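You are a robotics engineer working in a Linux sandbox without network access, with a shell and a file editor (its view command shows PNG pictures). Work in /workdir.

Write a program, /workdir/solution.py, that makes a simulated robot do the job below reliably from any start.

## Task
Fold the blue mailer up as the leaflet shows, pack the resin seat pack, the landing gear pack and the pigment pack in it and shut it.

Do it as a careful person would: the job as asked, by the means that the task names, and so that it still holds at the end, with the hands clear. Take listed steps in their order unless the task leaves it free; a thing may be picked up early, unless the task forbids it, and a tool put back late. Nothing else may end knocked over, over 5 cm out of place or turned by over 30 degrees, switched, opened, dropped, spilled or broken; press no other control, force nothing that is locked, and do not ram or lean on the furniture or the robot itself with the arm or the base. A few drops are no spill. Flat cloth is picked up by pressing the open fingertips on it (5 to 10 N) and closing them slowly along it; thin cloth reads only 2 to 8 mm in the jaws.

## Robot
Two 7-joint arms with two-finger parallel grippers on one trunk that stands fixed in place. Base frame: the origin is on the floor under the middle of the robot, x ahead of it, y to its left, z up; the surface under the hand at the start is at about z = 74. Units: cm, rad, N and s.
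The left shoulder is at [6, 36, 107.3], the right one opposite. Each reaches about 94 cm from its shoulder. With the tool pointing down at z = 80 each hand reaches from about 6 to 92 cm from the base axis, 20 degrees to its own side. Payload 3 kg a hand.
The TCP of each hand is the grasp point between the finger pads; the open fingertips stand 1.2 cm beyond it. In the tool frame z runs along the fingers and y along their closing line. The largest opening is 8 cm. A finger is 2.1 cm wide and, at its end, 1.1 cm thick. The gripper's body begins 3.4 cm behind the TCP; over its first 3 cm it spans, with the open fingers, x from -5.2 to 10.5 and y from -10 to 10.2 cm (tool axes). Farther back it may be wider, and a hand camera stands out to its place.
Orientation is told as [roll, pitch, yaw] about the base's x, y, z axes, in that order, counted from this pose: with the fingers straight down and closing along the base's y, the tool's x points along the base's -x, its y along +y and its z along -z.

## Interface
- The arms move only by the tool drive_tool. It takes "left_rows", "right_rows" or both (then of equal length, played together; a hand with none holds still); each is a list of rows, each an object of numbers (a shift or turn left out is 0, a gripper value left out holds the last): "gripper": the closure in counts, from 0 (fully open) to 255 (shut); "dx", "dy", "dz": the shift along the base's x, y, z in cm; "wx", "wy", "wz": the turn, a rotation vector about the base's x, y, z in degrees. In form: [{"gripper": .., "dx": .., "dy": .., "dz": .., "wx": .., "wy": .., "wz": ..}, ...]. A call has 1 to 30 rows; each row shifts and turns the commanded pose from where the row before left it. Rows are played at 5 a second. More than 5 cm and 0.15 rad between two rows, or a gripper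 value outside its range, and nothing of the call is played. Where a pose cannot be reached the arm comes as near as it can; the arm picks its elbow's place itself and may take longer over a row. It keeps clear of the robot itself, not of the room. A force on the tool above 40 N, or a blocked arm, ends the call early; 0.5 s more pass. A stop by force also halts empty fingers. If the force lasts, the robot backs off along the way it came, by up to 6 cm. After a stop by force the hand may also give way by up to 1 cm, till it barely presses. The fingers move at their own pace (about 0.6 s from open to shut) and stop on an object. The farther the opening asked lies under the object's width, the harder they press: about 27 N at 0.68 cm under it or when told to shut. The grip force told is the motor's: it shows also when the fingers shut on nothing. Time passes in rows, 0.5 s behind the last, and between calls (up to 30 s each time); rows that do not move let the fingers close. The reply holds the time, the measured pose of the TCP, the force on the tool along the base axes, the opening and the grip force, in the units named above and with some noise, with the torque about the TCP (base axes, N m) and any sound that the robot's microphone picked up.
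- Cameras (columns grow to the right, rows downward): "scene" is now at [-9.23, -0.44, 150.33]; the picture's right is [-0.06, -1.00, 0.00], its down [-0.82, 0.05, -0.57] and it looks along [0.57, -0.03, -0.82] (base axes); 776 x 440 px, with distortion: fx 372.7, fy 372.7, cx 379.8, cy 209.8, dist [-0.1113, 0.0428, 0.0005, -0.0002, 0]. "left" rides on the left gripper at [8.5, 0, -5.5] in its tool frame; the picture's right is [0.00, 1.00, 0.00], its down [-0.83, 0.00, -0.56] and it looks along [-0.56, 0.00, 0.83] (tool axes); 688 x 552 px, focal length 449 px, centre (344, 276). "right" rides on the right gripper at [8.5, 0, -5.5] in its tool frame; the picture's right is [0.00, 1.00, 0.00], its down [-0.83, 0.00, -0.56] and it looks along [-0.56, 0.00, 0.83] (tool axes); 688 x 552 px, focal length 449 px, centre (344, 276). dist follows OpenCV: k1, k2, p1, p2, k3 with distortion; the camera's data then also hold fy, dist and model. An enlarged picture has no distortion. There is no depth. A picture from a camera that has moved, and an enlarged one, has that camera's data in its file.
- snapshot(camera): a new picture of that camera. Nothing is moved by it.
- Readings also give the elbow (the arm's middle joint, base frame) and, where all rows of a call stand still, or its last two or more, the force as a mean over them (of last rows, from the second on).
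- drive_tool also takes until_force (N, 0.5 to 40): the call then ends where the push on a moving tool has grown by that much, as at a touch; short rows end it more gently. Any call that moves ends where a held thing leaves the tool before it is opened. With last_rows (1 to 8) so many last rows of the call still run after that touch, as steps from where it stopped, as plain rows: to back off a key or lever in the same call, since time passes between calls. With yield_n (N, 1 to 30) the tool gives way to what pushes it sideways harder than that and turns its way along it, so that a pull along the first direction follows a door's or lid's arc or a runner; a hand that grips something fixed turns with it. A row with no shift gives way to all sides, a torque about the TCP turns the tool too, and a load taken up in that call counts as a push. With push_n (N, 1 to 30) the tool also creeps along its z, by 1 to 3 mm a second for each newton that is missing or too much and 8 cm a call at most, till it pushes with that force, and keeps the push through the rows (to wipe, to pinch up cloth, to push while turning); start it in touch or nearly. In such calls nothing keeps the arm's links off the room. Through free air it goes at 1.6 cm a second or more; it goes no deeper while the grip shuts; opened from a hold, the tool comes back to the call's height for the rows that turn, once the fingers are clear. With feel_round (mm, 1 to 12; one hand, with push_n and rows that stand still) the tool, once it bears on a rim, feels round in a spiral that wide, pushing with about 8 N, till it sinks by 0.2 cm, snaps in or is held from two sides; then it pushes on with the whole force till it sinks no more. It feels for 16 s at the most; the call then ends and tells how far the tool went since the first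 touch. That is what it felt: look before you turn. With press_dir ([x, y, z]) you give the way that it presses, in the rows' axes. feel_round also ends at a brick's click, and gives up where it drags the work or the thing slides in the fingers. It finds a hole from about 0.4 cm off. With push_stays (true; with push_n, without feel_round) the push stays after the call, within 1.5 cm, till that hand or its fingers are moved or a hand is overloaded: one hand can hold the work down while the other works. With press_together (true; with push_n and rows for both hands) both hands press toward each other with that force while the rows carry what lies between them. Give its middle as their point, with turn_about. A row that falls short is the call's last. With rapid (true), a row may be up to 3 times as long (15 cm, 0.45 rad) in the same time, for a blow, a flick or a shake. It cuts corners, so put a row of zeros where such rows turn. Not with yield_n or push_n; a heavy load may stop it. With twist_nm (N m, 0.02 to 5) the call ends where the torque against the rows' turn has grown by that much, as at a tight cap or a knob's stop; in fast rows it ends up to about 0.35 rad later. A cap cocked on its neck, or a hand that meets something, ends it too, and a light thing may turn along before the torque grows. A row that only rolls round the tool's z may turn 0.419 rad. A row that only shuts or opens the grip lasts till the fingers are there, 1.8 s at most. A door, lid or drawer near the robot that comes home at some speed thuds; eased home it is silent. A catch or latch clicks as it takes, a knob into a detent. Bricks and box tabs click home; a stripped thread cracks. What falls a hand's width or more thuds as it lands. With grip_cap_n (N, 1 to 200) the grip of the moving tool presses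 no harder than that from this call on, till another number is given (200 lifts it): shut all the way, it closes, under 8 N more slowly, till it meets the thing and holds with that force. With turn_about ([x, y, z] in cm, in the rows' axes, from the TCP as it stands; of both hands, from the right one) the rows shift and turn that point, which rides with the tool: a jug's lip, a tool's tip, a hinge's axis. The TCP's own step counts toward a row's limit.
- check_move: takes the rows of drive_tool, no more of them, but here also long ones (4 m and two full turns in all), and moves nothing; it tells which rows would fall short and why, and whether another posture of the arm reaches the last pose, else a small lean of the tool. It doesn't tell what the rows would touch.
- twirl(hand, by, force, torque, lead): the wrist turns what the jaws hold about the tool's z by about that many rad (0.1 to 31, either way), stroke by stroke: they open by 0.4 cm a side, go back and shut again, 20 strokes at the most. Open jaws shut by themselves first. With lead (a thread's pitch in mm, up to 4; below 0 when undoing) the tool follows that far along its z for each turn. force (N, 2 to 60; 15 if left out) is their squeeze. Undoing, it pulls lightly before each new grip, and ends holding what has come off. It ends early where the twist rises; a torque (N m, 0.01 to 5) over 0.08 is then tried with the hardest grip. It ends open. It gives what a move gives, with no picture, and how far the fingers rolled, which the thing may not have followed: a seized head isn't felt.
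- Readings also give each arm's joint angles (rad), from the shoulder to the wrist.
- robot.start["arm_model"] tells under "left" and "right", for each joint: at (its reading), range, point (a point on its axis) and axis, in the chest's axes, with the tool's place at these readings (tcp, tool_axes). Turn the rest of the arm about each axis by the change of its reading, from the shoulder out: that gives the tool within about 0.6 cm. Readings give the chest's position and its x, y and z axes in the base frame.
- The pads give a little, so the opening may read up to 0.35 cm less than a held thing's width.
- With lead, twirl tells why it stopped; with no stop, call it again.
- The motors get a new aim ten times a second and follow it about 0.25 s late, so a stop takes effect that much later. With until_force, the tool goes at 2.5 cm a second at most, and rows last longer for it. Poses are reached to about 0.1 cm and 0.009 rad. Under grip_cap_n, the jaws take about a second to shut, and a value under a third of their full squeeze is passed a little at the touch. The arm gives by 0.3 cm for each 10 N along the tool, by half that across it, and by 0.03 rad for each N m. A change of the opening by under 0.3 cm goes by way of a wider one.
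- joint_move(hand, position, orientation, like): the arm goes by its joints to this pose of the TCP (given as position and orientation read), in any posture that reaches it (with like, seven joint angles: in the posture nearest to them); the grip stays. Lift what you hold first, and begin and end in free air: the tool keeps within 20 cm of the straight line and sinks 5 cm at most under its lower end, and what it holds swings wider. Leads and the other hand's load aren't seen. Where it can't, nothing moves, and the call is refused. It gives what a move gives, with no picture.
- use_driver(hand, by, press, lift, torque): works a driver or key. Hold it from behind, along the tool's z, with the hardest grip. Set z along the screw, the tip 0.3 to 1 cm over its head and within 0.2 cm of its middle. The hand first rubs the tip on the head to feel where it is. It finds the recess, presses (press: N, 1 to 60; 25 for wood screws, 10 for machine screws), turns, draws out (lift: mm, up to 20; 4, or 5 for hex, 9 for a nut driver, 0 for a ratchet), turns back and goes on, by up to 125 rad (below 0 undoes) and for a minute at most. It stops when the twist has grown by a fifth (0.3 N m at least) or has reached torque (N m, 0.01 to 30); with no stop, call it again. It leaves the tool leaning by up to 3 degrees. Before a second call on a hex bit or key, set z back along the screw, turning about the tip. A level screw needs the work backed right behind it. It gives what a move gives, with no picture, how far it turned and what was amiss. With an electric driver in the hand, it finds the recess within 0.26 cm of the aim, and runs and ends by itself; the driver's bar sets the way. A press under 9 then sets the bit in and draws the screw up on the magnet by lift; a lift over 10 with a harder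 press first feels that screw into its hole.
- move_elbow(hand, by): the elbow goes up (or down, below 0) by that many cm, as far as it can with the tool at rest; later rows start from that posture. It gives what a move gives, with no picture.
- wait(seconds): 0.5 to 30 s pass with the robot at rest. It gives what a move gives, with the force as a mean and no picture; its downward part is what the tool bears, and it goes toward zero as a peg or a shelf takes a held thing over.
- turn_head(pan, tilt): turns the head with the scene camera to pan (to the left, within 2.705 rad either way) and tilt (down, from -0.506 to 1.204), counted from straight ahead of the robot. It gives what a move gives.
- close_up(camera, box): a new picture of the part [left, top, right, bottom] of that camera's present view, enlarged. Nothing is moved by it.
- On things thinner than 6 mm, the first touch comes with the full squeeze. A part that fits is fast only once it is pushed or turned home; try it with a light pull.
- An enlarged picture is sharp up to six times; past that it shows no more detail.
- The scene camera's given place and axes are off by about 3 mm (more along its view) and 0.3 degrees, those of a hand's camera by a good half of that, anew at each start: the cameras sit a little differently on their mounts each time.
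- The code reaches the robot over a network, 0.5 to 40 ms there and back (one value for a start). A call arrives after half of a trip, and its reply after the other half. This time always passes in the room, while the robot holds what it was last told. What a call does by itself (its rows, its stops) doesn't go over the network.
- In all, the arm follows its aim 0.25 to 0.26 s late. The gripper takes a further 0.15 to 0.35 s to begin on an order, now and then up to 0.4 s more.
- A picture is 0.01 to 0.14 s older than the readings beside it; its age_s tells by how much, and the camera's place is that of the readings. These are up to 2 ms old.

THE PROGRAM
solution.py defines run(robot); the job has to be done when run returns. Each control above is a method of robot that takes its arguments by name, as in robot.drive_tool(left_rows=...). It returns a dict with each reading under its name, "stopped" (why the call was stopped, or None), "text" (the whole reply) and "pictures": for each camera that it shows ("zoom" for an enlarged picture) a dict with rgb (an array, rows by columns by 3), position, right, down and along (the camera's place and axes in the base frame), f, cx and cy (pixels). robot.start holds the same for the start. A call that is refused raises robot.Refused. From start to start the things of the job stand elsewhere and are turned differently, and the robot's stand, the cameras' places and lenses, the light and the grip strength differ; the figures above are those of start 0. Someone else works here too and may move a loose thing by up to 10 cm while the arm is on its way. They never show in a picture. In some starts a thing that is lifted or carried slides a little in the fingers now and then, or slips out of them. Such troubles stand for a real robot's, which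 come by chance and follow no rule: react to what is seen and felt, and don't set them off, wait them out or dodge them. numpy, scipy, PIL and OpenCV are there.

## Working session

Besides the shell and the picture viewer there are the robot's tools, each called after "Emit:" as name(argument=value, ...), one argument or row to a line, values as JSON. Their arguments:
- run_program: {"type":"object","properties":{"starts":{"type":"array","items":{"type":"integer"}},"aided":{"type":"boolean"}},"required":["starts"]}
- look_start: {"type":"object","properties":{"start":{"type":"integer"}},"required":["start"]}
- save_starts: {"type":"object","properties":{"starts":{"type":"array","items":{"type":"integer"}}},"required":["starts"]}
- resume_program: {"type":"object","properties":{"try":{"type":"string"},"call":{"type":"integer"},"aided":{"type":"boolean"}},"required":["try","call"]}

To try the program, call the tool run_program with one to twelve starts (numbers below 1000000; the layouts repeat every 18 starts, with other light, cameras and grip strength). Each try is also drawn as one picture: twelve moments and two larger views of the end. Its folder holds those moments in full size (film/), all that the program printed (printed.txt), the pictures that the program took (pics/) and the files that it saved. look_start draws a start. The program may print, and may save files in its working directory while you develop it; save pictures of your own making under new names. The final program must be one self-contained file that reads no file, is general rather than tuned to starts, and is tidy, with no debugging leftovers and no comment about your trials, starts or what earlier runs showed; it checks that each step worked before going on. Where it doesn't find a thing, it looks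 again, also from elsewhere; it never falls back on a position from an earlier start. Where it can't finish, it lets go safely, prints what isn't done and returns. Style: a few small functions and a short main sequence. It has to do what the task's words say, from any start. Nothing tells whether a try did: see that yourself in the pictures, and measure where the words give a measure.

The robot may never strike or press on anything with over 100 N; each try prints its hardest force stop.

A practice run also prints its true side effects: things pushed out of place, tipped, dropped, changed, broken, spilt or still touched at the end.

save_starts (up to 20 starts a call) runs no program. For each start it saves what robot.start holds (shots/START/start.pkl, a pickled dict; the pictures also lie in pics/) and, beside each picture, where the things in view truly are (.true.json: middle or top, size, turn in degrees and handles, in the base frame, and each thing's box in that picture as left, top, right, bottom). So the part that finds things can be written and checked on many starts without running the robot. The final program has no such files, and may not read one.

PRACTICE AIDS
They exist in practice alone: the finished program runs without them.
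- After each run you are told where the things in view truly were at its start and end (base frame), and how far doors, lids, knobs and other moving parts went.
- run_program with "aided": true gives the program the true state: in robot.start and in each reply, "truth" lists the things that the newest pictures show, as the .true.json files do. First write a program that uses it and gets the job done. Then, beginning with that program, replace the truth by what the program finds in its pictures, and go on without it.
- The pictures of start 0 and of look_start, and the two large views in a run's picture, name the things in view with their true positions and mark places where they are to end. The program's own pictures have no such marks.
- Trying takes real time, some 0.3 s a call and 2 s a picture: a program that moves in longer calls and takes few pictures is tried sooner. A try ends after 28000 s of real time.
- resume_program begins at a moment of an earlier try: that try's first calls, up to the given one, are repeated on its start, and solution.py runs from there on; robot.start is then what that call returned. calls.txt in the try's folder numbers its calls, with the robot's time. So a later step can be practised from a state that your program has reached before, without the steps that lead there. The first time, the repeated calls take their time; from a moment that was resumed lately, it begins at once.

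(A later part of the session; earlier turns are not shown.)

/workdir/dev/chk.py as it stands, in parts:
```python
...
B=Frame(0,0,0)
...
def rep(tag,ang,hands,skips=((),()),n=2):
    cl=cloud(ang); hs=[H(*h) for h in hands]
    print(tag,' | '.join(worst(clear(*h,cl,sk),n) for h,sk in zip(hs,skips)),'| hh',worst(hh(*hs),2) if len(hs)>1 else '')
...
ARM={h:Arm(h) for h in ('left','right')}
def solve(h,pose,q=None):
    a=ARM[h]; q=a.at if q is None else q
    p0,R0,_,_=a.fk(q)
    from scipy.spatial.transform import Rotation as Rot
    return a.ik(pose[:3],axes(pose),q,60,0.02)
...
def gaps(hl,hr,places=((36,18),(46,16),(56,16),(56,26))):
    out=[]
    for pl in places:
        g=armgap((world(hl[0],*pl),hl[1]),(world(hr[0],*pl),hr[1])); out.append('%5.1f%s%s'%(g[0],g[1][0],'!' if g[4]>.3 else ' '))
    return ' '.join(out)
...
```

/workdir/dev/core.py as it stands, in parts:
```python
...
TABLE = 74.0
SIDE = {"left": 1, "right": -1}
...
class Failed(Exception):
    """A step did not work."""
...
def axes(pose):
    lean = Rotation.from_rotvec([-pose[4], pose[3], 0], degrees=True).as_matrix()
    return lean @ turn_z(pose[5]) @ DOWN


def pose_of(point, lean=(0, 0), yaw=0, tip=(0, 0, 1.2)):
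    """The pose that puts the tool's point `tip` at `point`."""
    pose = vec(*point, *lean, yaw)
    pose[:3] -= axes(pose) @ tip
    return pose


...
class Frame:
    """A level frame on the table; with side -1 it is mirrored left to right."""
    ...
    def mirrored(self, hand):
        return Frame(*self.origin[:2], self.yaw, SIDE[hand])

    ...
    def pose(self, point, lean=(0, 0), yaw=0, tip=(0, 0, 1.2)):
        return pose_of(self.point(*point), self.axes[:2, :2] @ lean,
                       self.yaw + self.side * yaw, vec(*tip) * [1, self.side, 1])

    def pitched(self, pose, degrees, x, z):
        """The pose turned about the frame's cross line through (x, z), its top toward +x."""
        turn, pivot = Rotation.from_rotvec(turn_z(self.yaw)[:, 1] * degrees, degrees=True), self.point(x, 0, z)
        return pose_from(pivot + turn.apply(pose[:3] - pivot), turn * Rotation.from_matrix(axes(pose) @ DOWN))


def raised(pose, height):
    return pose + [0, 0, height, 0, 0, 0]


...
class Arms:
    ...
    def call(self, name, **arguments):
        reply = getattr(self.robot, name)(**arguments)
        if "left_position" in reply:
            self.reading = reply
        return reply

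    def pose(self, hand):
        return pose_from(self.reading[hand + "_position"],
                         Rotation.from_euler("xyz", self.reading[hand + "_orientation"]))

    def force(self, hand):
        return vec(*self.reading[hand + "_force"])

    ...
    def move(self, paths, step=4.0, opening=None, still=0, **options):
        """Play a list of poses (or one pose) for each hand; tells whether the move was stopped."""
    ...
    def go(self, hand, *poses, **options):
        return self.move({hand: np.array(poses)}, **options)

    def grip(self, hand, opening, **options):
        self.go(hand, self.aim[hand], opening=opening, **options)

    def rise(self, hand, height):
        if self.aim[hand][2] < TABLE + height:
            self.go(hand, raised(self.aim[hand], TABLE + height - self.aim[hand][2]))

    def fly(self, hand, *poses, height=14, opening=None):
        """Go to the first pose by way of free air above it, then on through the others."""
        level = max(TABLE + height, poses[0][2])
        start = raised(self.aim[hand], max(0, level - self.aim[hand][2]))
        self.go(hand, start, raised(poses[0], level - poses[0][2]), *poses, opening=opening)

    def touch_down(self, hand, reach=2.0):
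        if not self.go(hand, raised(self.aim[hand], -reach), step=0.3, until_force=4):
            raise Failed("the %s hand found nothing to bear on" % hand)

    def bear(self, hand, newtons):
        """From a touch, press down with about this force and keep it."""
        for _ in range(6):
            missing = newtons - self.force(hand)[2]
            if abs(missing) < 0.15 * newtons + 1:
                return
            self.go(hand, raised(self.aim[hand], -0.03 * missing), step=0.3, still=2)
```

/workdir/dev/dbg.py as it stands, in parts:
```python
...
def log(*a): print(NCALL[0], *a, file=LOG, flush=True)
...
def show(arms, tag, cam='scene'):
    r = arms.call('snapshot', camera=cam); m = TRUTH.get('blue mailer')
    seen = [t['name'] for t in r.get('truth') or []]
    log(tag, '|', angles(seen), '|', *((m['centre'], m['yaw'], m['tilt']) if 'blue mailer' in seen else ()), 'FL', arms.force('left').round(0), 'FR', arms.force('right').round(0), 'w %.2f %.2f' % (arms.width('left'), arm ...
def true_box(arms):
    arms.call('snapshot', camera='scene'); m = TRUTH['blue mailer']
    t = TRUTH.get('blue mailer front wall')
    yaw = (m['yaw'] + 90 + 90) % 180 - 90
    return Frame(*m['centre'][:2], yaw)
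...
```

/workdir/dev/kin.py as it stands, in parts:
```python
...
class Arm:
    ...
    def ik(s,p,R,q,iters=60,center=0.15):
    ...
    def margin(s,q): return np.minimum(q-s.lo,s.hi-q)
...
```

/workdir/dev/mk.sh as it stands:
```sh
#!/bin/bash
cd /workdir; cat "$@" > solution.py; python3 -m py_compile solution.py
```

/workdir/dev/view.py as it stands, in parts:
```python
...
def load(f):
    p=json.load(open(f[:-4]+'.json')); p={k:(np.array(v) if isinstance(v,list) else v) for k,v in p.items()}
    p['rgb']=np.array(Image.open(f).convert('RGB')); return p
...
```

View /workdir/runs/036_start13/film.png

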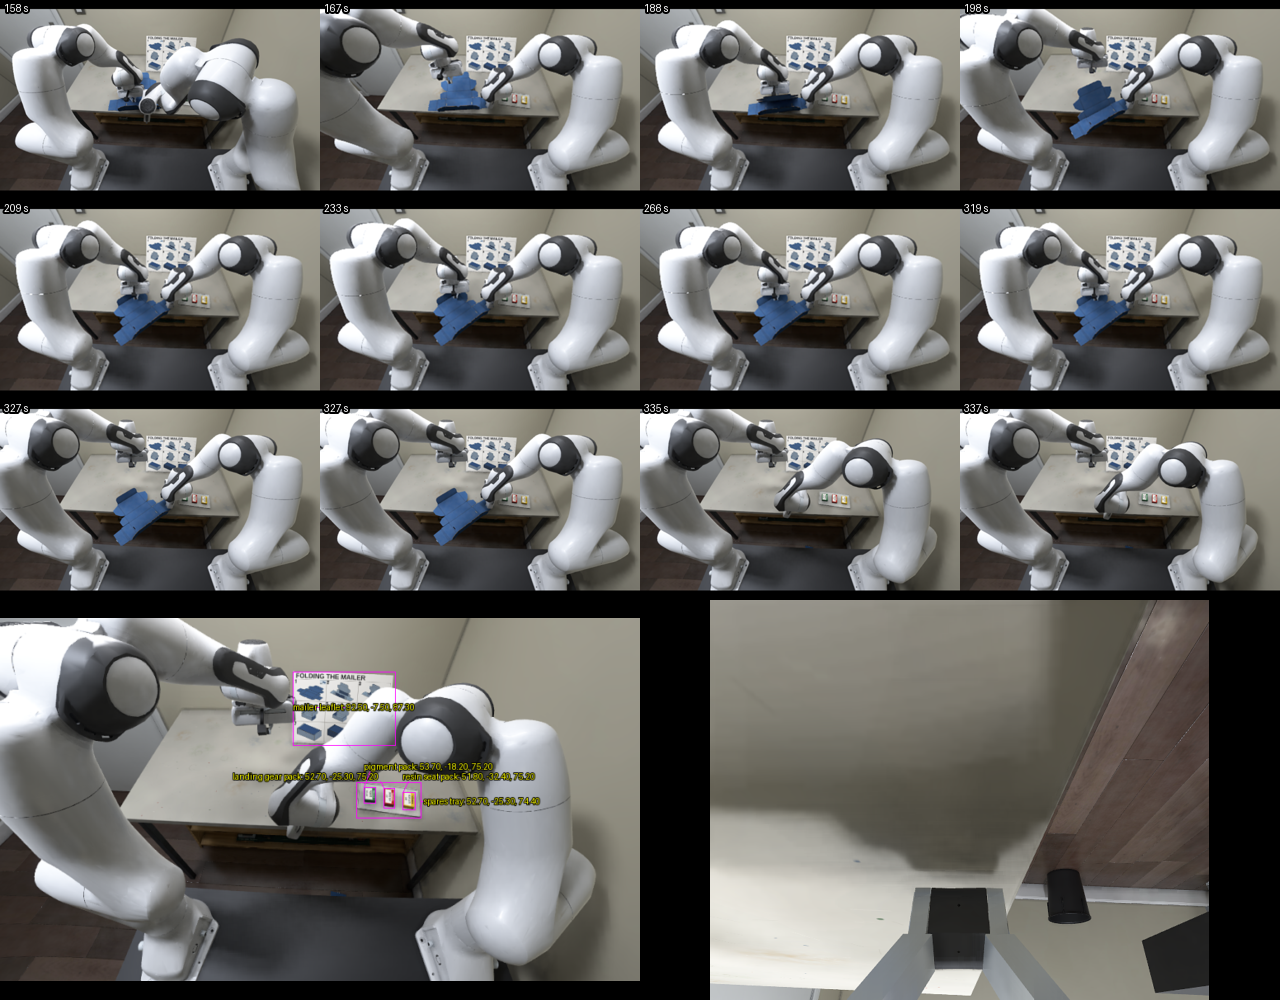

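```bash
cd /workdir; sed -n '/^def main/,$p' runs/015*/solution.py; cat runs/015*/log.txt | head; python3 - <<'EOF'
import json,numpy as np
for s in range(18):
    T={t['name']:t for t in json.load(open(f'/workdir/shots/{s}/pics/000_scene.true.json'))['things']}
    m=T['blue mailer']; tr=T.get('spares tray'); lf=T.get('mailer leaflet')
    print(s,m['centre'],m['yaw']+90,'tray',tr and (tr['centre'][:2],tr['yaw']),'leaf',lf and (lf['centre'],lf['yaw'],lf['size']))
EOF
cat dev/top.py
```

```text
4 left -0.07100000000001216 [57.43 36.16 75.21 -0.14  0.21  6.82] [-0.3  0.3  3.3]
8 right -0.21700000000001296 [61.94 -1.89 75.19  0.01 -0.11  6.82] [3.2 0.5 2.6]
10 pulled |  | [45.6, 16.7, 74.2] -90.0 0 FL [1. 1. 3.] FR [ 2. -0.  3.] w 0.01 0.00
17 held |  | [45.6, 16.8, 74.1] -90.0 0 FL [-0. -0. -0.] FR [-4. -4. 17.] w 0.01 7.97
17 -0.5769999999999982
19 rock5 |  | [45.6, 16.7, 74.1] -90.0 0 FL [-1. -0. -1.] FR [0. 2. 6.] w 0.01 8.01
21 rock10 |  | [45.5, 16.7, 74.1] -90.0 0 FL [-0.  0. -1.] FR [1. 0. 1.] w 0.01 8.01
0 [44.9, 16.3, 74.1] -22.0 tray ([42.4, -20.7], -33.0) leaf None
1 [59.6, 5.2, 74.1] -16.0 tray ([66.0, -28.9], 2.0) leaf None
2 [57.6, 18.6, 74.1] 30.0 tray ([70.5, -16.7], -22.0) leaf None
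3 [40.3, 23.2, 74.1] -11.0 tray ([45.8, -24.6], 15.0) leaf None
4 [63.5, 23.1, 74.1] -25.0 tray ([72.8, -22.6], -18.0) leaf None
5 [61.9, 19.2, 74.1] 23.0 tray ([73.9, -16.6], 1.0) leaf None
6 [53.0, 13.5, 74.1] -8.0 tray None leaf None
7 [54.1, 9.5, 74.1] 58.0 tray None leaf None
8 [61.4, 19.6, 74.1] -12.0 tray None leaf None
9 [60.5, 18.5, 74.1] -27.0 tray ([56.1, -26.2], 147.0) leaf None
10 [53.7, 10.1, 74.1] 14.0 tray None leaf None
11 [62.0, 11.0, 74.1] 20.0 tray ([63.2, -30.9], 119.0) leaf None
12 [48.0, 9.7, 74.1] 29.0 tray None leaf None
13 [53.3, 16.5, 74.1] 7.0 tray ([52.7, -25.3], 172.0) leaf None
14 [55.0, 15.7, 74.1] 36.0 tray ([56.0, -27.3], 158.0) leaf None
15 [62.5, 12.3, 74.1] 3.0 tray ([63.5, -23.9], 97.0) leaf None
16 [64.8, 13.0, 74.1] 37.0 tray ([67.3, -17.7], 68.0) leaf None
17 [59.2, 12.8, 74.1] 29.0 tray ([64.3, -24.3], 142.0) leaf None
import sys; sys.path.insert(0,'/workdir/dev')
from view import *
import glob
ims=[]
for s in range(18):
    p=load(glob.glob('/workdir/shots/%d/pics/*scene.png'%s)[0])
    im=rect(p,[110,70,74],[0,-1,0],[-1,0,0],(0,130),(0,105),2.4,False).copy()
    for x in range(10,110,10): cv2.line(im,(0,int((110-x)*2.4)),(8,int((110-x)*2.4)),(255,255,0)); cv2.putText(im,str(x),(8,int((110-x)*2.4)+3),0,.3,(255,0,0))
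    cv2.line(im,(168,0),(168,252),(255,255,0)); cv2.putText(im,str(s),(280,20),0,.6,(255,255,0),2)
    ims.append(im)
ims+= [ims[0]*0]*2
Image.fromarray(np.vstack([np.hstack(ims[i:i+5]) for i in range(0,20,5)])).save('/workdir/pics/s.png')
```

View /workdir/pics/all.png

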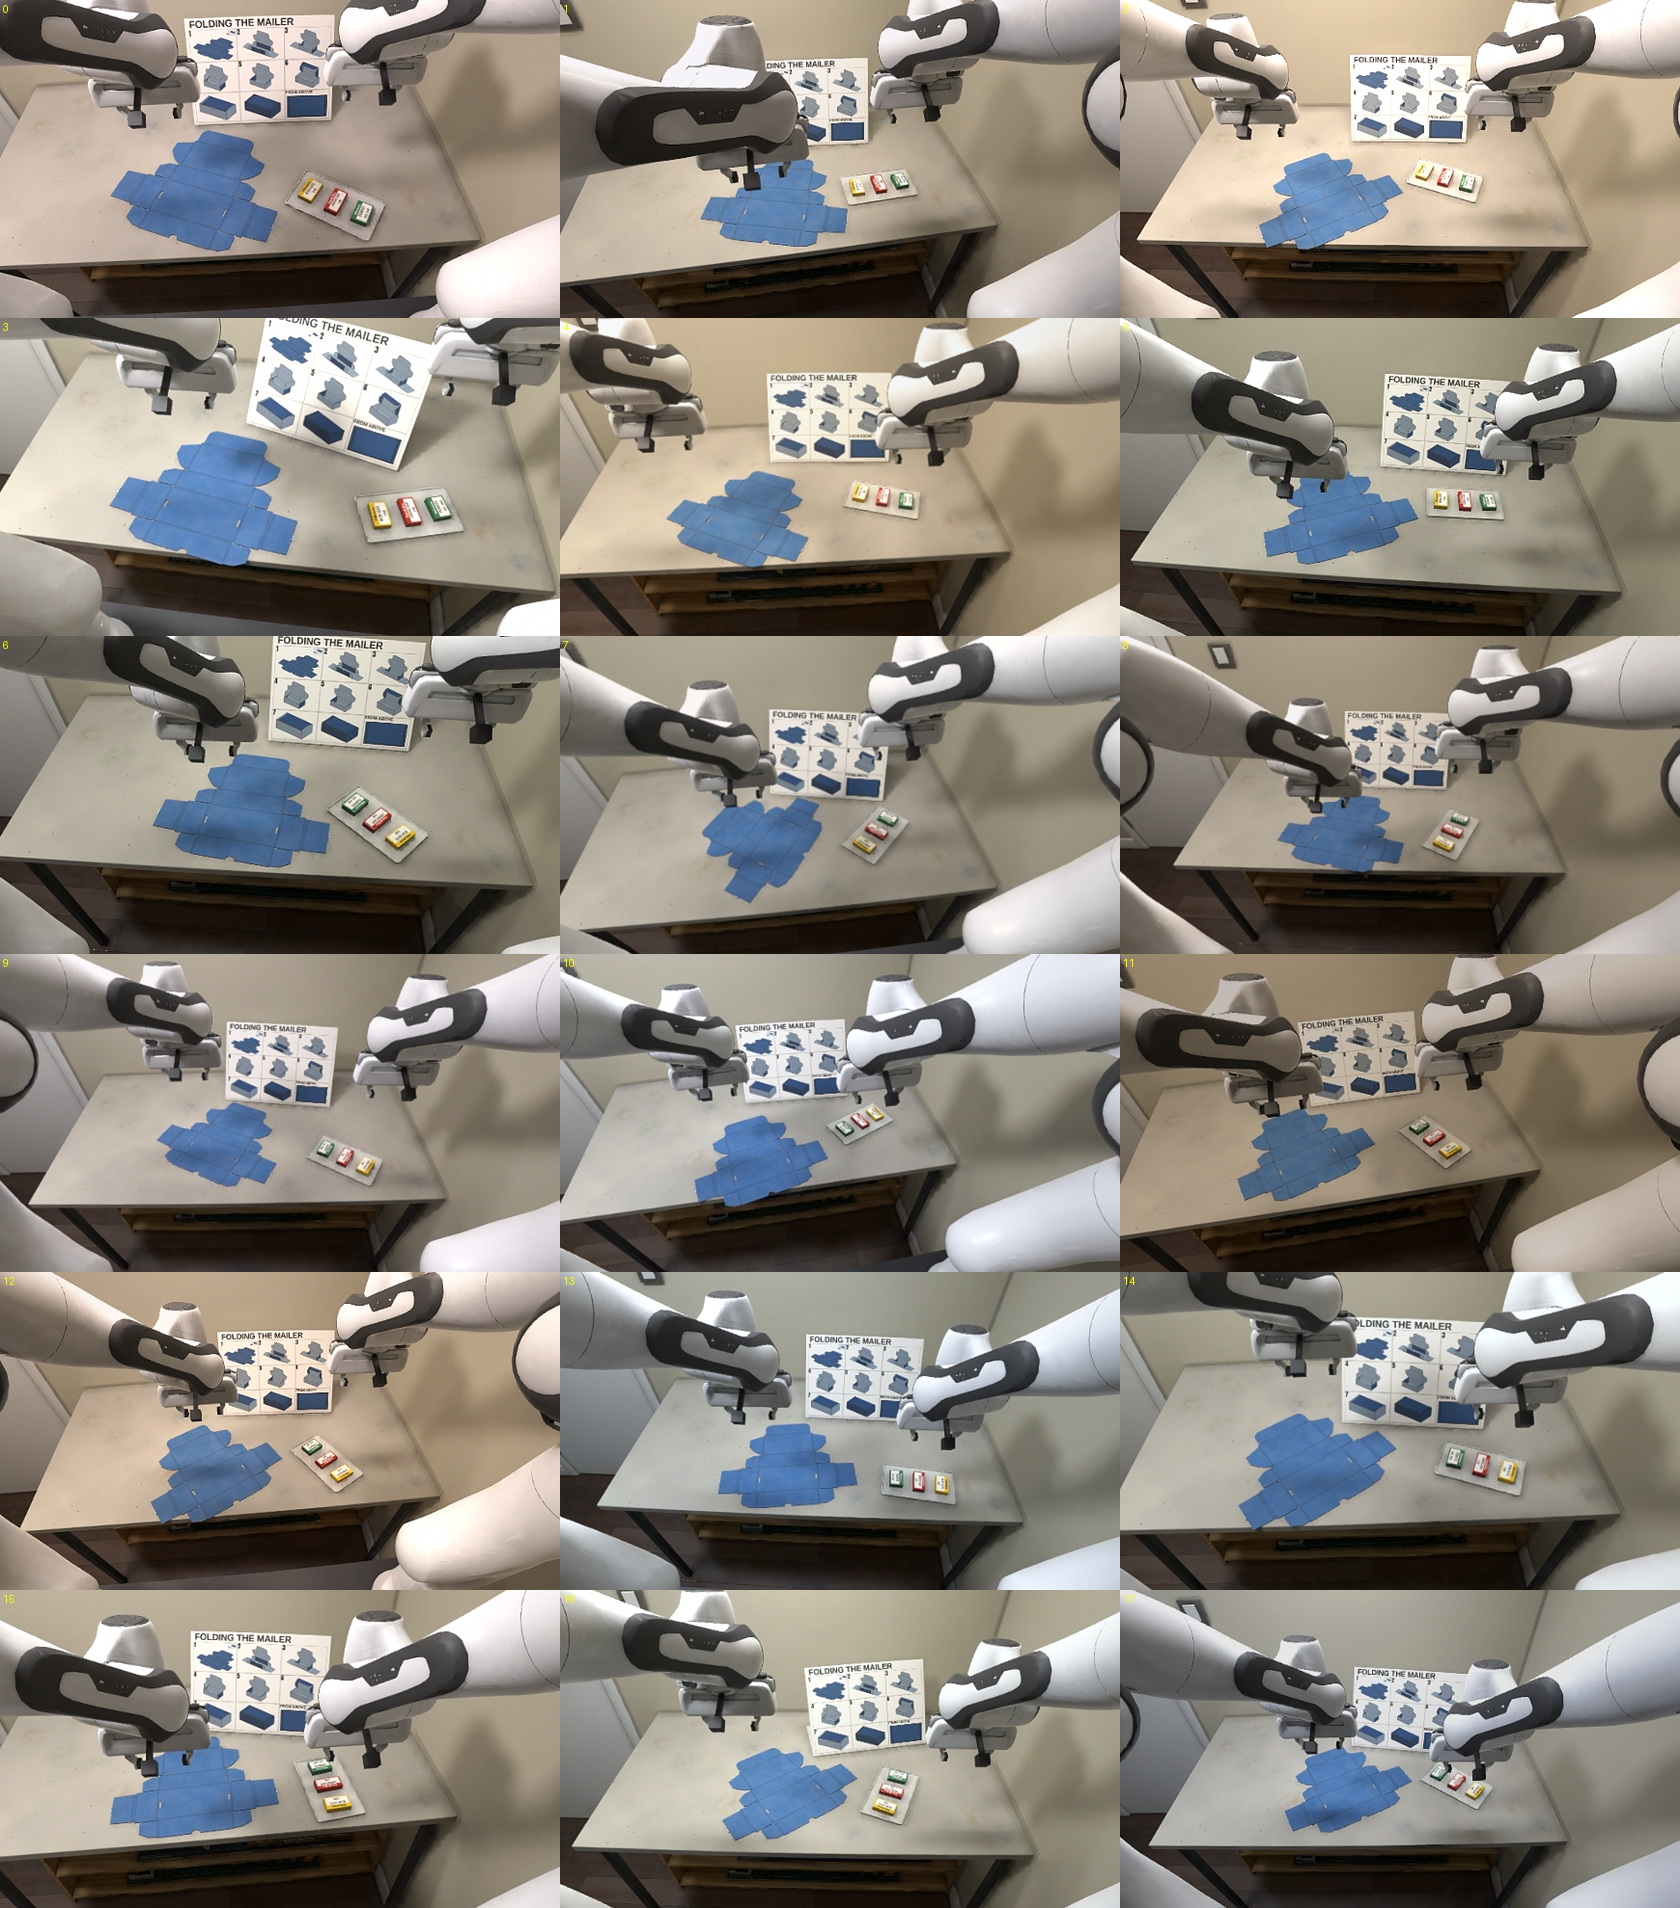

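```bash
cd /workdir; tail -32 runs/015*/solution.py | head -22; cat runs/033*/log.txt; sed -n '/^def main/,$p' runs/033*/solution.py; cat dev/kin.py
```

```text
    return Frame(*m['centre'][:2], yaw)
def run(robot):
    arms = Arms(robot); edge = 39.3
    box = true_box(arms)
    # pull to the edge
    goal = Frame(edge + 6.5, box.origin[1], 0)
    def pull(f, h, x, z): return f.mirrored(h).pose((x, 19, z), tip=(-.9, 0, 1.2), yaw=0) + 0
    def pull(f, h, x, z): return f.mirrored(h).pose((x, 19, z), tip=(.9, 0, 1.2))
    arms.move({h: [pull(box, h, 5.6, 12), pull(box, h, 5.6, 1.2)] for h in SIDE}, opening=0)
    z = {}
    for h in SIDE:
        arms.touch_down(h); arms.bear(h, 2.5); z[h] = arms.aim[h][2] - 1.2 - TABLE; log(h, z[h], arms.pose(h), arms.force(h))
    arms.move({h: pull(goal, h, 4.7, z[h]) for h in SIDE}, step=.6); show(arms, 'pulled')
    arms.move({h: [pull(goal, h, 5.5, 1), pull(goal, h, 5.5, 14)] for h in SIDE})
    box = true_box(arms)
    # rock
    e = edge - box.origin[0]
    def rock(a, z=0.3): return box.pose((e, -2, z), lean=(-a, 0), yaw=90, tip=(0, e + 5.35, 1.2))
    arms.fly('right', rock(0, 1.5), opening=8); arms.touch_down('right'); arms.bear('right', 20); show(arms, 'held')
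    z = arms.aim['right'][2] - 1.2 - TABLE; log(z)
    arms.go('right', rock(0, z + .3), rock(5, z + .3), step=1); show(arms, 'rock5')
    arms.go('right', rock(10, z + .3), step=1); show(arms, 'rock10')
3 on | B=25 F=138 Lbe=-2 Lfe=-6 Rfe=-6 | [47.3, 15.2, 74.1] -84.0 0 FL [ 6. -2. 20.] FR [-5.  2.  9.] w 0.01 7.98
5 waited | B=25 F=138 Lbe=-2 Lfe=-6 Rfe=-6 | [47.3, 15.2, 74.1] -84.0 0 FL [ 5. -0. 21.] FR [-4.  1.  8.] w 0.01 7.98
7 off | B=25 F=82 Lbe=-2 | [47.3, 15.2, 74.1] -84.0 0 FL [ 5. -1. 21.] FR [ 1. -1. -0.] w 0.01 7.98
9 off later | B=25 F=82 Lbe=-2 | [47.2, 15.2, 74.1] -84.0 0 FL [ 4. -0. 21.] FR [-0. -0.  0.] w 0.01 7.98
18 cycled | B=24 F=82 Lbe=-2 | [47.2, 15.2, 74.1] -84.0 0 FL [ 2. -1. 22.] FR [ 1. -0.  0.] w 0.01 7.98
20 on152 | B=24 F=141 Lbe=-2 Lfe=-12 Rfe=-12 | [47.2, 15.2, 74.1] -84.0 0 FL [ 4. -1. 21.] FR [-8. -0. 13.] w 0.01 7.98
22 off | B=24 F=83 Lbe=-2 | [47.2, 15.2, 74.1] -84.0 0 FL [ 2.  0. 22.] FR [ 1.  0. -0.] w 0.01 7.98
24 on158 | B=24 F=143 Lbe=-2 Lfe=-17 Rfe=-17 | [47.3, 15.2, 74.1] -83.0 0 FL [ 5.  0. 21.] FR [-13.  -6.  21.] w 0.01 7.98
26 off | B=24 F=84 Lbe=-2 Lfe=-5 Rfe=-5 | [47.3, 15.2, 74.1] -83.0 0 FL [ 3.  0. 22.] FR [-0.  0. -0.] w 0.01 7.98
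28 on164 | B=23 F=146 Lbe=-2 Lfe=-24 Rfe=-24 | [47.3, 15.2, 74.1] -83.0 0 FL [ 6.  1. 20.] FR [-16.  -7.  25.] w 0.01 7.98
30 off | B=23 F=85 Lbe=-2 Lfe=-10 Rfe=-10 | [47.3, 15.2, 74.1] -83.0 0 FL [ 2.  2. 22.] FR [-1.  0.  0.] w 0.01 7.98
def main(arms):
    box = true_box(arms)
    def front(a):
        t=np.radians(a); y=-7; ly=np.interp(a,[0,50,130],[0,-5,-20]); lx=np.interp(a,[90,130,160],[-35,-30,-20])
        return box.pose((-5.15-4.4*np.cos(t)-.15*np.sin(t),y,.15+4.4*np.sin(t)-.15*np.cos(t)),lean=(lx,ly),yaw=90,tip=(0,4,1.2))
    def sweep(a, b): arms.go('right', *[front(c) for c in np.linspace(a, b, 8)], step=1.2, still=2)
    sweep(140, 146); show(arms, 'on'); arms.call('wait', seconds=30); show(arms, 'waited')
    sweep(146, 55); show(arms, 'off'); arms.call('wait', seconds=10); show(arms, 'off later')
    for k in range(4): sweep(55, 146); sweep(146, 55)
    show(arms, 'cycled')
    for top in (152, 158, 164):
        sweep(55, top); show(arms, 'on%d' % top); sweep(top, 55); show(arms, 'off')
import numpy as np, pickle
from scipy.spatial.transform import Rotation as Rot
_S=pickle.load(open('/workdir/shots/0/start.pkl','rb'))
def skew(a): return np.array([[0,-a[2],a[1]],[a[2],0,-a[0]],[-a[1],a[0],0]])
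class Arm:
    def __init__(s,hand,start=_S):
        m=start['arm_model'][hand]; o=np.array(start['chest position'])
        s.at=np.array(m['at']); s.lo,s.hi=np.array(m['range']).T
        s.pt=np.array(m['point'])+o; ax=np.array(m['axis']); s.ax=ax/np.linalg.norm(ax,axis=1)[:,None]
        s.tcp=np.array(m['tcp'])+o; s.R=np.array(m['tool_axes']).T
        s.K=[skew(a) for a in s.ax]; s.K2=[k@k for k in s.K]; s.hand=hand
    def fk(s,q):
        R=np.eye(3); t=np.zeros(3); P=[];Z=[];T=[]
        for i in range(7):
            P.append(R@s.pt[i]+t); Z.append(R@s.ax[i]); d=q[i]-s.at[i]
            r=np.eye(3)+np.sin(d)*s.K[i]+(1-np.cos(d))*s.K2[i]
            t=R@(s.pt[i]-r@s.pt[i])+t; R=R@r; T.append((R,t))
        return R@s.tcp+t,R@s.R,np.array(P),np.array(Z)
    def ik(s,p,R,q,iters=60,center=0.15):
        q=np.array(q,float); mid=(s.lo+s.hi)/2; half=(s.hi-s.lo)/2
        for it in range(iters):
            p0,R0,P,Z=s.fk(q)
            e=np.r_[(p-p0)/20,Rot.from_matrix(R@R0.T).as_rotvec()]
            J=np.vstack([np.cross(Z,p0-P).T/20,Z.T])
            n=np.linalg.norm(e); e=e*min(1,.4/max(n,1e-9))
            Ji=J.T@np.linalg.inv(J@J.T+1e-3*np.eye(6))
            u=(q-mid)/half
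            dq=Ji@e+(np.eye(7)-Ji@J)@(-center*u**5*(it<iters-8))
            q=np.clip(q+dq,s.lo,s.hi)
        p0,R0,_,_=s.fk(q)
        return q,np.linalg.norm(p-p0)+20*np.linalg.norm(Rot.from_matrix(R@R0.T).as_rotvec())
    def margin(s,q): return np.minimum(q-s.lo,s.hi-q)
    def best(s,p,R,n=6):
        rng=np.random.default_rng(0); out=[]
        for k in range(n):
            q,e=s.ik(p,R,s.at+(k>0)*rng.normal(0,1,7)*[.5,.3,.6,.2,1,.5,1.5])
            out.append((e if e>.3 else -s.margin(q).min(),q))
        return min(out,key=lambda x:x[0])
```

```bash
cd /workdir
cd dev; cat > t.py <<'EOF'
from chk import *
from core import raised
np.set_printoptions(precision=2,suppress=True,linewidth=200)
def flap(box,h,b,lam=50): 
    return box.pitched(box.mirrored(h).pose((5.15,5.6,17.2),lean=(0,lam),yaw=90),90-b,5.15,.15)
def wall(box,h,f): return box.pitched(box.mirrored(h).pose((-5.15,6.8,2.6),lean=(0,22),yaw=90),f-90,-5.15,.15)
for lam in (50,70):
  for h in ('left','right'):
    for x,y in ((36,26),(46,26),(57,26),(46,16)):
        box=Frame(x,y,0); q=None; out=[]
        for b,H in (((0,15),(30,8),(60,2),(90,0)) if h=='left' else ((90,0),(70,0))):
            p=raised(flap(box,h,b,lam),H); q,e=solve(h,p,q); out.append('%.1f/%.2f(j%d)'%(e,ARM[h].margin(q).min(),ARM[h].margin(q).argmin()+1))
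        print(lam,h,x,y,out,q)
for x,y in ((36,26),(46,26),(57,26),(46,16)):
    box=Frame(x,y,0); q=None; out=[]
    for f,H in ((90,0),(65,5),(60,15)):
        p=raised(wall(box,'right',f),H); q,e=solve('right',p,q); out.append('%.1f/%.2f(j%d)'%(e,ARM['right'].margin(q).min(),ARM['right'].margin(q).argmin()+1))
    print(x,y,out,q)
print(flap(B,'left',0))
ang=dict(front=83,back=90,fearL=93,fearR=93)
rep('flap',ang,[(flap(B,'left',90),.3),(flap(B,'right',90),.3)],[[('f','flap')]]*2,3); print(gaps((flap(B,'left',90),.3),(flap(B,'right',90),.3)))
def bear(a,z=1.4,lean=(0,44)):
    t=np.radians(a); r,d=3.4,1.1; w=np.interp(a,[60,105],[7,0])
    return B.pose((5.15-r*np.sin(t)+d*np.cos(t),9.45+r*np.cos(t)+d*np.sin(t),z),lean=lean,yaw=90,tip=(0,-w/2,1.2)),w
for a in (0,30,60,75,90,105,120,130):
    rep('ear%d'%a,dict(ang,bearL=a),[bear(a)],[[('f','table')]],4)
def fear(a,h='left'):
    t=np.radians(a); r,d=3.3,1.2; w=7
    return B.mirrored(h).pose((-5.55+r*np.sin(t)-d*np.cos(t),9.45+r*np.cos(t)+d*np.sin(t),2.6),lean=(0,22),yaw=90,tip=(0,-w/2-.55,1.2)),w
for a in (0,30,60,90,120,150):
    rep('fear%d'%a,dict(front=83,fearR=a),[(B.pose((.3,3,.3),lean=(20,15)),0),fear(a,'right')],[[('f','table'),('f','base')],[]],3)
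    print(gaps((B.pose((.3,3,.3),lean=(20,15)),0),fear(a,'right')), gaps(fear(a),(wall(B,'right',83),.4)))
EOF
python3 t.py
```

```text
50 left 36 26 ['0.0/0.04(j7)', '0.0/0.55(j7)', '0.0/0.83(j4)', '0.0/0.31(j4)'] [ 0.32 -0.14 -0.57  2.73  0.93  1.04  0.63]
50 left 46 26 ['10.7/0.00(j7)', '0.0/0.21(j7)', '0.0/0.78(j7)', '0.0/0.61(j4)'] [-0.34  0.12  0.14  2.42  0.98  1.1   0.67]
50 left 57 26 ['58.3/0.00(j2)', '36.4/0.00(j7)', '40.5/0.00(j2)', '58.6/0.00(j2)'] [0.24 1.73 0.51 0.1  0.67 2.89 2.05]
50 left 46 16 ['10.6/0.00(j7)', '0.0/0.30(j7)', '0.0/0.86(j7)', '0.0/0.58(j4)'] [ 0.71  0.13 -0.67  2.45  1.23  1.05  0.7 ]
50 right 36 26 ['0.0/0.83(j6)', '0.0/0.58(j7)'] [0.4  0.6  0.48 1.87 1.19 0.57 1.5 ]
50 right 46 26 ['0.0/0.89(j7)', '0.0/0.45(j7)'] [0.48 0.76 0.29 1.56 1.05 0.76 1.62]
50 right 57 26 ['0.0/0.68(j7)', '0.0/0.26(j7)'] [0.5  1.08 0.16 0.97 0.91 1.01 1.82]
50 right 46 16 ['0.0/0.96(j4)', '0.0/0.61(j7)'] [0.32 0.6  0.29 1.8  1.1  0.83 1.46]
70 left 36 26 ['0.0/0.04(j7)', '0.0/0.56(j7)', '0.0/0.80(j4)', '0.0/0.42(j4)'] [ 0.04  0.11 -0.44  2.62  1.09  1.44  0.38]
70 left 46 26 ['4.1/0.00(j7)', '0.0/0.41(j7)', '0.0/1.01(j2)', '0.0/0.72(j4)'] [ 0.47  0.42 -0.82  2.31  1.29  1.66  0.42]
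70 left 57 26 ['26.8/0.00(j2)', '4.5/0.00(j7)', '12.7/0.00(j2)', '32.3/0.00(j2)'] [-0.26  1.73  0.05  0.1   1.52  2.05  2.08]
70 left 46 16 ['4.0/0.00(j7)', '0.0/0.37(j7)', '0.0/0.98(j7)', '0.0/0.64(j4)'] [ 0.53  0.3  -0.64  2.4   1.42  1.46  0.48]
70 right 36 26 ['0.0/0.74(j5)', '0.0/1.10(j5)'] [0.34 0.63 0.5  1.92 1.77 0.72 0.95]
70 right 46 26 ['0.0/1.03(j5)', '0.0/0.91(j7)'] [0.32 0.79 0.45 1.64 1.5  0.75 1.16]
70 right 57 26 ['0.0/0.89(j2)', '0.0/0.64(j7)'] [0.37 1.05 0.34 1.17 1.27 0.88 1.44]
70 right 46 16 ['0.0/0.93(j4)', '0.0/1.01(j7)'] [0.22 0.63 0.35 1.87 1.54 0.92 1.07]
36 26 ['0.0/0.20(j7)', '0.0/0.36(j6)', '0.0/0.21(j7)'] [ 2.45  0.76 -1.11  2.26  1.27  0.16  1.86]
46 26 ['0.0/0.18(j7)', '0.0/0.38(j7)', '0.0/0.35(j7)'] [ 2.01  0.64 -0.85  2.13  1.14  0.07  1.73]
57 26 ['0.0/0.17(j7)', '0.0/0.36(j7)', '0.0/0.38(j7)'] [ 1.58  0.66 -0.62  1.94  0.97  0.1   1.7 ]
46 16 ['0.0/0.45(j7)', '0.0/0.09(j6)', '0.0/0.22(j6)'] [ 0.98  0.3   0.23  2.32  1.41 -0.36  1.13]
[ 22.97   6.52  74.15  57.85  68.94 140.  ]
flap fp/lid 0.3 fm/lid 0.3 body/flap 0.8 | fp/lid 0.3 fm/lid 0.3 body/flap 0.8 | hh cam/stalk 6.1 stalk/cam 6.1
 15.4R   15.4L   15.4L   15.4L 
ear0 fp/outerL 0.5 fm/outerL 0.8 cam/wingL 0.9 fm/bearL 0.9 | hh 
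ear30 fm/outerL 0.3 fm/bearL 0.5 fp/outerL 0.5 block/innerL 1.2 | hh 
ear60 fp/outerL 0.3 fm/bearL 0.4 fm/outerL 0.5 block/innerL 1.1 | hh 
ear75 fm/bearL 0.3 fp/outerL 0.4 fm/outerL 0.4 fp/fearL 0.9 | hh 
ear90 fp/outerL 0.3 fm/outerL 0.3 fm/bearL 0.4 fp/fearL 0.4 | hh 
ear105 fm/bearL 0.2 fp/bearL 0.3 body/wingL 0.3 fp/outerL 0.5 | hh 
ear120 body/wingL -0.4 fm/bearL 0.0 fp/fearL 0.4 fp/bearL 0.4 | hh 
ear130 body/wingL -0.9 fm/bearL -0.1 body/back 0.2 body/front 0.2 | hh 
fear0 body/outerL 0.9 body/table 1.4 body/base 1.6 | fp/fearR -0.5 fp/outerR 1.6 fp/front 1.8 | hh body/body 7.2 body/link7 7.7
  2.7a    8.5a    9.0L    8.5L    8.9a!   8.0a    7.0a   10.3L 
fear30 body/outerL 0.9 body/table 1.4 body/base 1.6 | fp/fearR -0.2 fp/outerR 1.5 fp/front 2.0 | hh body/link7 7.2 body/body 7.4
  7.7L    7.7a    8.5L    7.9L    9.5a    8.6a    7.7a   10.2L 
fear60 body/outerL 0.9 body/table 1.4 body/base 1.6 | fp/fearR 0.1 fp/front 1.4 fp/outerR 1.6 | hh body/link7 6.1 body/cam 6.2
  6.3a    6.9a    7.4L    6.7L    9.2a    8.4a    7.5a    9.7L 
fear90 body/outerL 0.9 body/table 1.4 body/base 1.6 | fp/fearR 0.2 fp/outerR 1.5 body/front 1.8 | hh body/link7 5.0 body/body 5.1
  4.9L    5.4L    5.9L    5.1L    8.2a    7.4a    6.5a    8.9L 
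fear120 body/outerL 0.9 body/table 1.4 body/base 1.6 | fp/fearR 0.2 body/front 1.1 body/fearR 1.4 | hh body/body 3.3 body/fp 4.0
  3.5L    4.0L    4.4L    3.7L    6.6a    5.8a    4.9a    8.1L 
fear150 body/outerL 0.9 body/table 1.4 body/base 1.6 | fp/fearR 0.2 body/front 0.5 body/fearR 0.7 | hh body/body 1.7 body/fp 2.6
  2.7L    3.0L    3.3L    2.8L    4.8a    4.0a    3.1a    7.1a 
```

```bash
cd /workdir/dev; cat >> chk.py <<'EOF'
def track(h,poses,q=None):
    """follow poses continuously; worst margin"""
    a=ARM[h]; q=a.at if q is None else q; cur=core.pose_of(a.tcp,tip=(0,0,0)); out=[]
    for p in poses:
        for s in np.linspace(0,1,9)[1:]:
            x=cur+(p-cur)*s; q,e=a.ik(x[:3],axes(x),q,12,0.02)
        cur=p; m=a.margin(q); out.append('%s%.2f(j%d,q6 %.1f)'%('!%.0f '%e if e>.3 else '',m.min(),m.argmin()+1,q[5]))
    return ' '.join(out)
EOF
cat > t.py <<'EOF'
from chk import *
from core import raised
np.set_printoptions(precision=2,suppress=True,linewidth=200)
def flap(box,h,b,lam=50): 
    return box.pitched(box.mirrored(h).pose((5.15,5.6,17.2),lean=(0,lam),yaw=90),90-b,5.15,.15)
def wall(box,h,f,yaw): return box.pitched(box.mirrored(h).pose((-5.15,6.8,2.6),lean=(0,22),yaw=yaw),f-90,-5.15,.15)
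P=((36,26),(46,26),(57,26),(57,16),(36,16))
for lam in (50,65):
    for x,y in P: print('flap',lam,x,y,track('left',[flap(Frame(x,y,0),'left',b,lam) for b in (90,60,42)]))
for h in ('left','right'):
  for yaw in (90,-90):
    for x,y in P: print(h,yaw,x,y,track(h,[raised(wall(Frame(x,y,0),h,f,yaw),H) for f,H in ((90,0),(65,5))]))
print(ARM['left'].lo,ARM['left'].hi)
EOF
python3 t.py
```

```text
flap 50 36 26 0.31(j4,q6 1.1) 0.83(j4,q6 1.4) 0.75(j7,q6 1.7)
flap 50 46 26 0.62(j4,q6 1.1) 0.89(j7,q6 1.5) 0.59(j7,q6 1.8)
flap 50 57 26 0.99(j4,q6 1.2) 0.71(j7,q6 1.7) !4 0.14(j7,q6 1.8)
flap 50 57 16 0.95(j4,q6 1.1) 0.63(j7,q6 1.5) !1 0.11(j7,q6 1.9)
flap 50 36 16 0.27(j4,q6 0.9) 0.77(j4,q6 1.3) 0.67(j7,q6 1.6)
flap 65 36 26 0.39(j4,q6 1.3) 0.82(j4,q6 1.6) 0.83(j7,q6 1.8)
flap 65 46 26 0.69(j4,q6 1.4) 0.99(j7,q6 1.7) 0.65(j7,q6 1.8)
flap 65 57 26 1.05(j4,q6 1.4) 0.78(j7,q6 1.7) 0.29(j7,q6 1.9)
flap 65 57 16 0.98(j4,q6 1.3) 0.74(j7,q6 1.6) 0.32(j7,q6 1.8)
flap 65 36 16 0.31(j4,q6 1.2) 0.74(j4,q6 1.5) 0.78(j7,q6 1.6)
left 90 36 26 0.09(j4,q6 0.4) !6 0.00(j4,q6 0.4)
left 90 46 26 0.33(j4,q6 0.4) 0.19(j4,q6 0.4)
left 90 57 26 0.62(j4,q6 0.5) 0.49(j4,q6 0.3)
left 90 57 16 0.63(j4,q6 0.4) 0.58(j4,q6 0.2)
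left 90 36 16 0.17(j4,q6 0.3) 0.04(j4,q6 0.3)
left -90 36 26 0.09(j4,q6 0.5) !7 0.00(j4,q6 0.4)
left -90 46 26 0.33(j4,q6 0.5) 0.08(j7,q6 0.4)
left -90 57 26 0.62(j4,q6 0.5) 0.29(j7,q6 0.3)
left -90 57 16 0.63(j4,q6 0.4) 0.17(j7,q6 0.2)
left -90 36 16 0.16(j4,q6 0.4) !4 0.00(j7,q6 0.3)
right 90 36 26 0.00(j7,q6 0.0) 0.11(j7,q6 -0.2)
right 90 46 26 0.00(j7,q6 0.2) 0.09(j7,q6 -0.2)
right 90 57 26 0.05(j7,q6 0.3) 0.11(j7,q6 -0.1)
right 90 57 16 0.30(j7,q6 0.3) 0.31(j6,q6 -0.3)
right 90 36 16 0.37(j7,q6 -0.1) !1 0.00(j6,q6 -0.6)
right -90 36 26 0.55(j6,q6 -0.0) 0.36(j6,q6 -0.2)
right -90 46 26 0.70(j6,q6 0.1) 0.39(j6,q6 -0.2)
right -90 57 26 0.83(j2,q6 0.3) 0.49(j6,q6 -0.1)
right -90 57 16 0.79(j6,q6 0.2) 0.32(j6,q6 -0.3)
right -90 36 16 0.42(j6,q6 -0.2) 0.02(j6,q6 -0.6)
[-2.86 -1.73 -2.86  0.1  -2.86 -0.58 -3.65] [2.86 1.73 2.86 3.04 2.86 3.12 2.08]
```

```bash
cd /workdir; python3 - <<'EOF'
import re
s=open('dev/core.py').read()
i=s.index('    def touch_down'); 
s=s[:i]+'''    def bear(self, hand, newtons):
        """From near a touch, press down with about this force and keep it."""
        self.go(hand, self.aim[hand], still=2)
        for _ in range(8):
            missing = newtons - self.force(hand)[2]
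            if abs(missing) < 0.12 * newtons + 0.7:
                return
            self.go(hand, raised(self.aim[hand], -np.clip(0.033 * missing, -0.5, 0.5)), step=0.3, still=2)
        raise Failed("the %s hand found nothing to bear on" % hand)

    def wait(self, seconds):
        self.call("wait", seconds=seconds)


'''
open('dev/core.py','w').write(s)
EOF
cat > dev/fold.py <<'EOF'
# ---------------------------------------------------------------- folding
# The box's frame lies under the middle of its base: x runs toward the lid, y to the left.

BACK, END, MID = 5.15, 9.8, 0.15        # the creases round the base, and half the card's thickness


def span(first, last, step=10):
    return np.linspace(first, last, 2 + int(abs(last - first) / step))


def polar(degrees, along, across=0.0):
    """The point that lies `along` a panel turned by so many degrees, and `across` behind it."""
    c, s = np.cos(np.radians(degrees)), np.sin(np.radians(degrees))
    return along * c + across * s, along * s - across * c


def wall_grip(box, hand, angle, y=6.8):
    pose = box.mirrored(hand).pose((-BACK, y, 2.6), lean=(0, 22), yaw=-90)
    return box.pitched(pose, angle - 90, -BACK, MID)


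def flap_grip(box, hand, angle):
    pose = box.mirrored(hand).pose((BACK, 5.4, 17.2), lean=(0, 62), yaw=90)
    return box.pitched(pose, 90 - angle, BACK, MID)


def fold_front_wall(arms, box):
    def under(angle):
        reach, depth = (5.8, 1.4) if angle < 55 else (4.4, 0)
        x, z = polar(angle, reach, MID)
        lean = np.interp(angle, [90, 130, 160], [-35, -30, -20]), np.interp(angle, [0, 50, 130], [0, -5, -20])
        return box.pose((-BACK - x, np.interp(angle, [0, 90], [-5, -7]), MID + z), lean, 90, tip=(0, 4, 1.2 - depth))

    low = raised(under(0), -0.5)
    arms.fly("right", low - [2.5, 0, 0, 0, 0, 0], opening=8, height=9)
    arms.go("right", low, step=1)
    arms.fly("left", box.pose((0.3, 3, 1.0), lean=(20, 15)), opening=0, height=16)
    arms.bear("left", 26); show(arms, 'held')
    arms.go("right", *map(under, span(0, 152)), step=1)
    arms.wait(8); show(arms, 'front over')
    arms.go("right", *map(under, span(152, 60)), step=1); show(arms, 'front back')
    arms.rise("right", 10)


def fold_front_ear(arms, box, hand):
    def behind(angle):
        y, x = polar(angle, 3.3, 1.2)
        pose = box.mirrored(hand).pose((x - BACK, 9.45 + y, 2.6), (0, 22), -90, tip=(0, 3.05, 1.2))
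        return box.pitched(pose, -6, -BACK, MID)

    arms.fly(hand, behind(-20), opening=5, height=9)
    arms.go(hand, *map(behind, span(-20, 150, 15)), step=1.2); show(arms, 'ear150')
    arms.go(hand, wall_grip(box, hand, 84), step=1)
    arms.grip(hand, 0)
    arms.wait(4); show(arms, 'ear pinched')


def leave_front_wall(arms, box, hand):
    arms.grip(hand, 5)
    aside = wall_grip(box, hand, 88, y=2.5)
    arms.go(hand, aside, step=1.5); show(arms, 'aside')
    arms.go(hand, aside + [2.45, 0, 0, 0, 0, 0], step=0.8, still=2); show(arms, 'upright')
    arms.go(hand, aside, step=0.8)
    arms.rise(hand, 14)


def raise_lid(arms, box):
    def under(angle, y=6.0):
        x, z = polar(angle, 17.6)
        return box.pose((BACK + x, y, MID + z), lean=(0, 40), yaw=90, tip=(0.9, 0, 1.2))

    held = arms.aim["right"]
    arms.fly("left", under(9, 12), opening=0)
    arms.go("right", raised(wall_grip(box, "right", 62), 5), step=1.5); show(arms, 'lifted')
    arms.go("left", under(9), step=1.5)
    arms.go("right", held, step=1); show(arms, 'down')
    arms.go("left", *map(under, span(9, 82)), step=2); show(arms, 'lid up')
    arms.go("left", *map(under, span(82, 28)), under(28, 13), step=2); show(arms, 'lid rest')
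EOF
cat > dev/m9.py <<'EOF'
def pull(arms, box, goal):
    def at(f, h, x, z): return f.mirrored(h).pose((x, 19, z), tip=(.9, 0, 1.2))
    arms.move({h: [at(box, h, 5.6, 12), at(box, h, 5.6, .3)] for h in SIDE}, opening=0)
    z = {}
    for h in SIDE:
        arms.go(h, at(box, h, 5.6, 0), step=.3); arms.bear(h, 2.5); z[h] = arms.aim[h][2] - 1.2 - TABLE; log(h, z[h], arms.pose(h), arms.force(h))
    arms.move({h: at(goal, h, 4.7, z[h]) for h in SIDE}, step=.6)
    arms.move({h: [at(goal, h, 5.5, 1), at(goal, h, 5.5, 14)] for h in SIDE}); show(arms, 'pulled')
def main(arms):
    edge = 39.3
    box = true_box(arms)
    pull(arms, box, Frame(edge + 6.0, box.origin[1], 0))
    box = true_box(arms)
    fold_front_wall(arms, box)
    fold_front_ear(arms, box, 'right')
    arms.rise('left', 16); arms.go('left', arms.aim['left'] + [0, 20, 0, 0, 0, 0])
    new = Frame(48, 27, 0)
    arms.go('right', raised(wall_grip(box, 'right', 78), .7), raised(wall_grip(new, 'right', 78), .7), wall_grip(new, 'right', 84), step=1.5); box = new
    arms.bear('right', 15); show(arms, 'carried')
    fold_front_ear(arms, box, 'left')
    arms.grip('left', 5); arms.rise('left', 14); show(arms, 'ears')
    raise_lid(arms, box)
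    arms.go('left', flap_grip(box, 'left', 42) + [0, 6, 2, 0, 0, 0], opening=8); arms.go('left', flap_grip(box, 'left', 42), step=1.5); show(arms, 'at flap')
    arms.grip('left', 0); show(arms, 'flap')
    arms.go('left', *[flap_grip(box, 'left', b) for b in span(42, 75)], step=1.5); arms.bear('left', 6); show(arms, 'b75')
    leave_front_wall(arms, box, 'right'); show(arms, 'left wall')
EOF
dev/mk.sh dev/core.py dev/dbg.py dev/fold.py dev/m9.py
```

```text
(no output)
```

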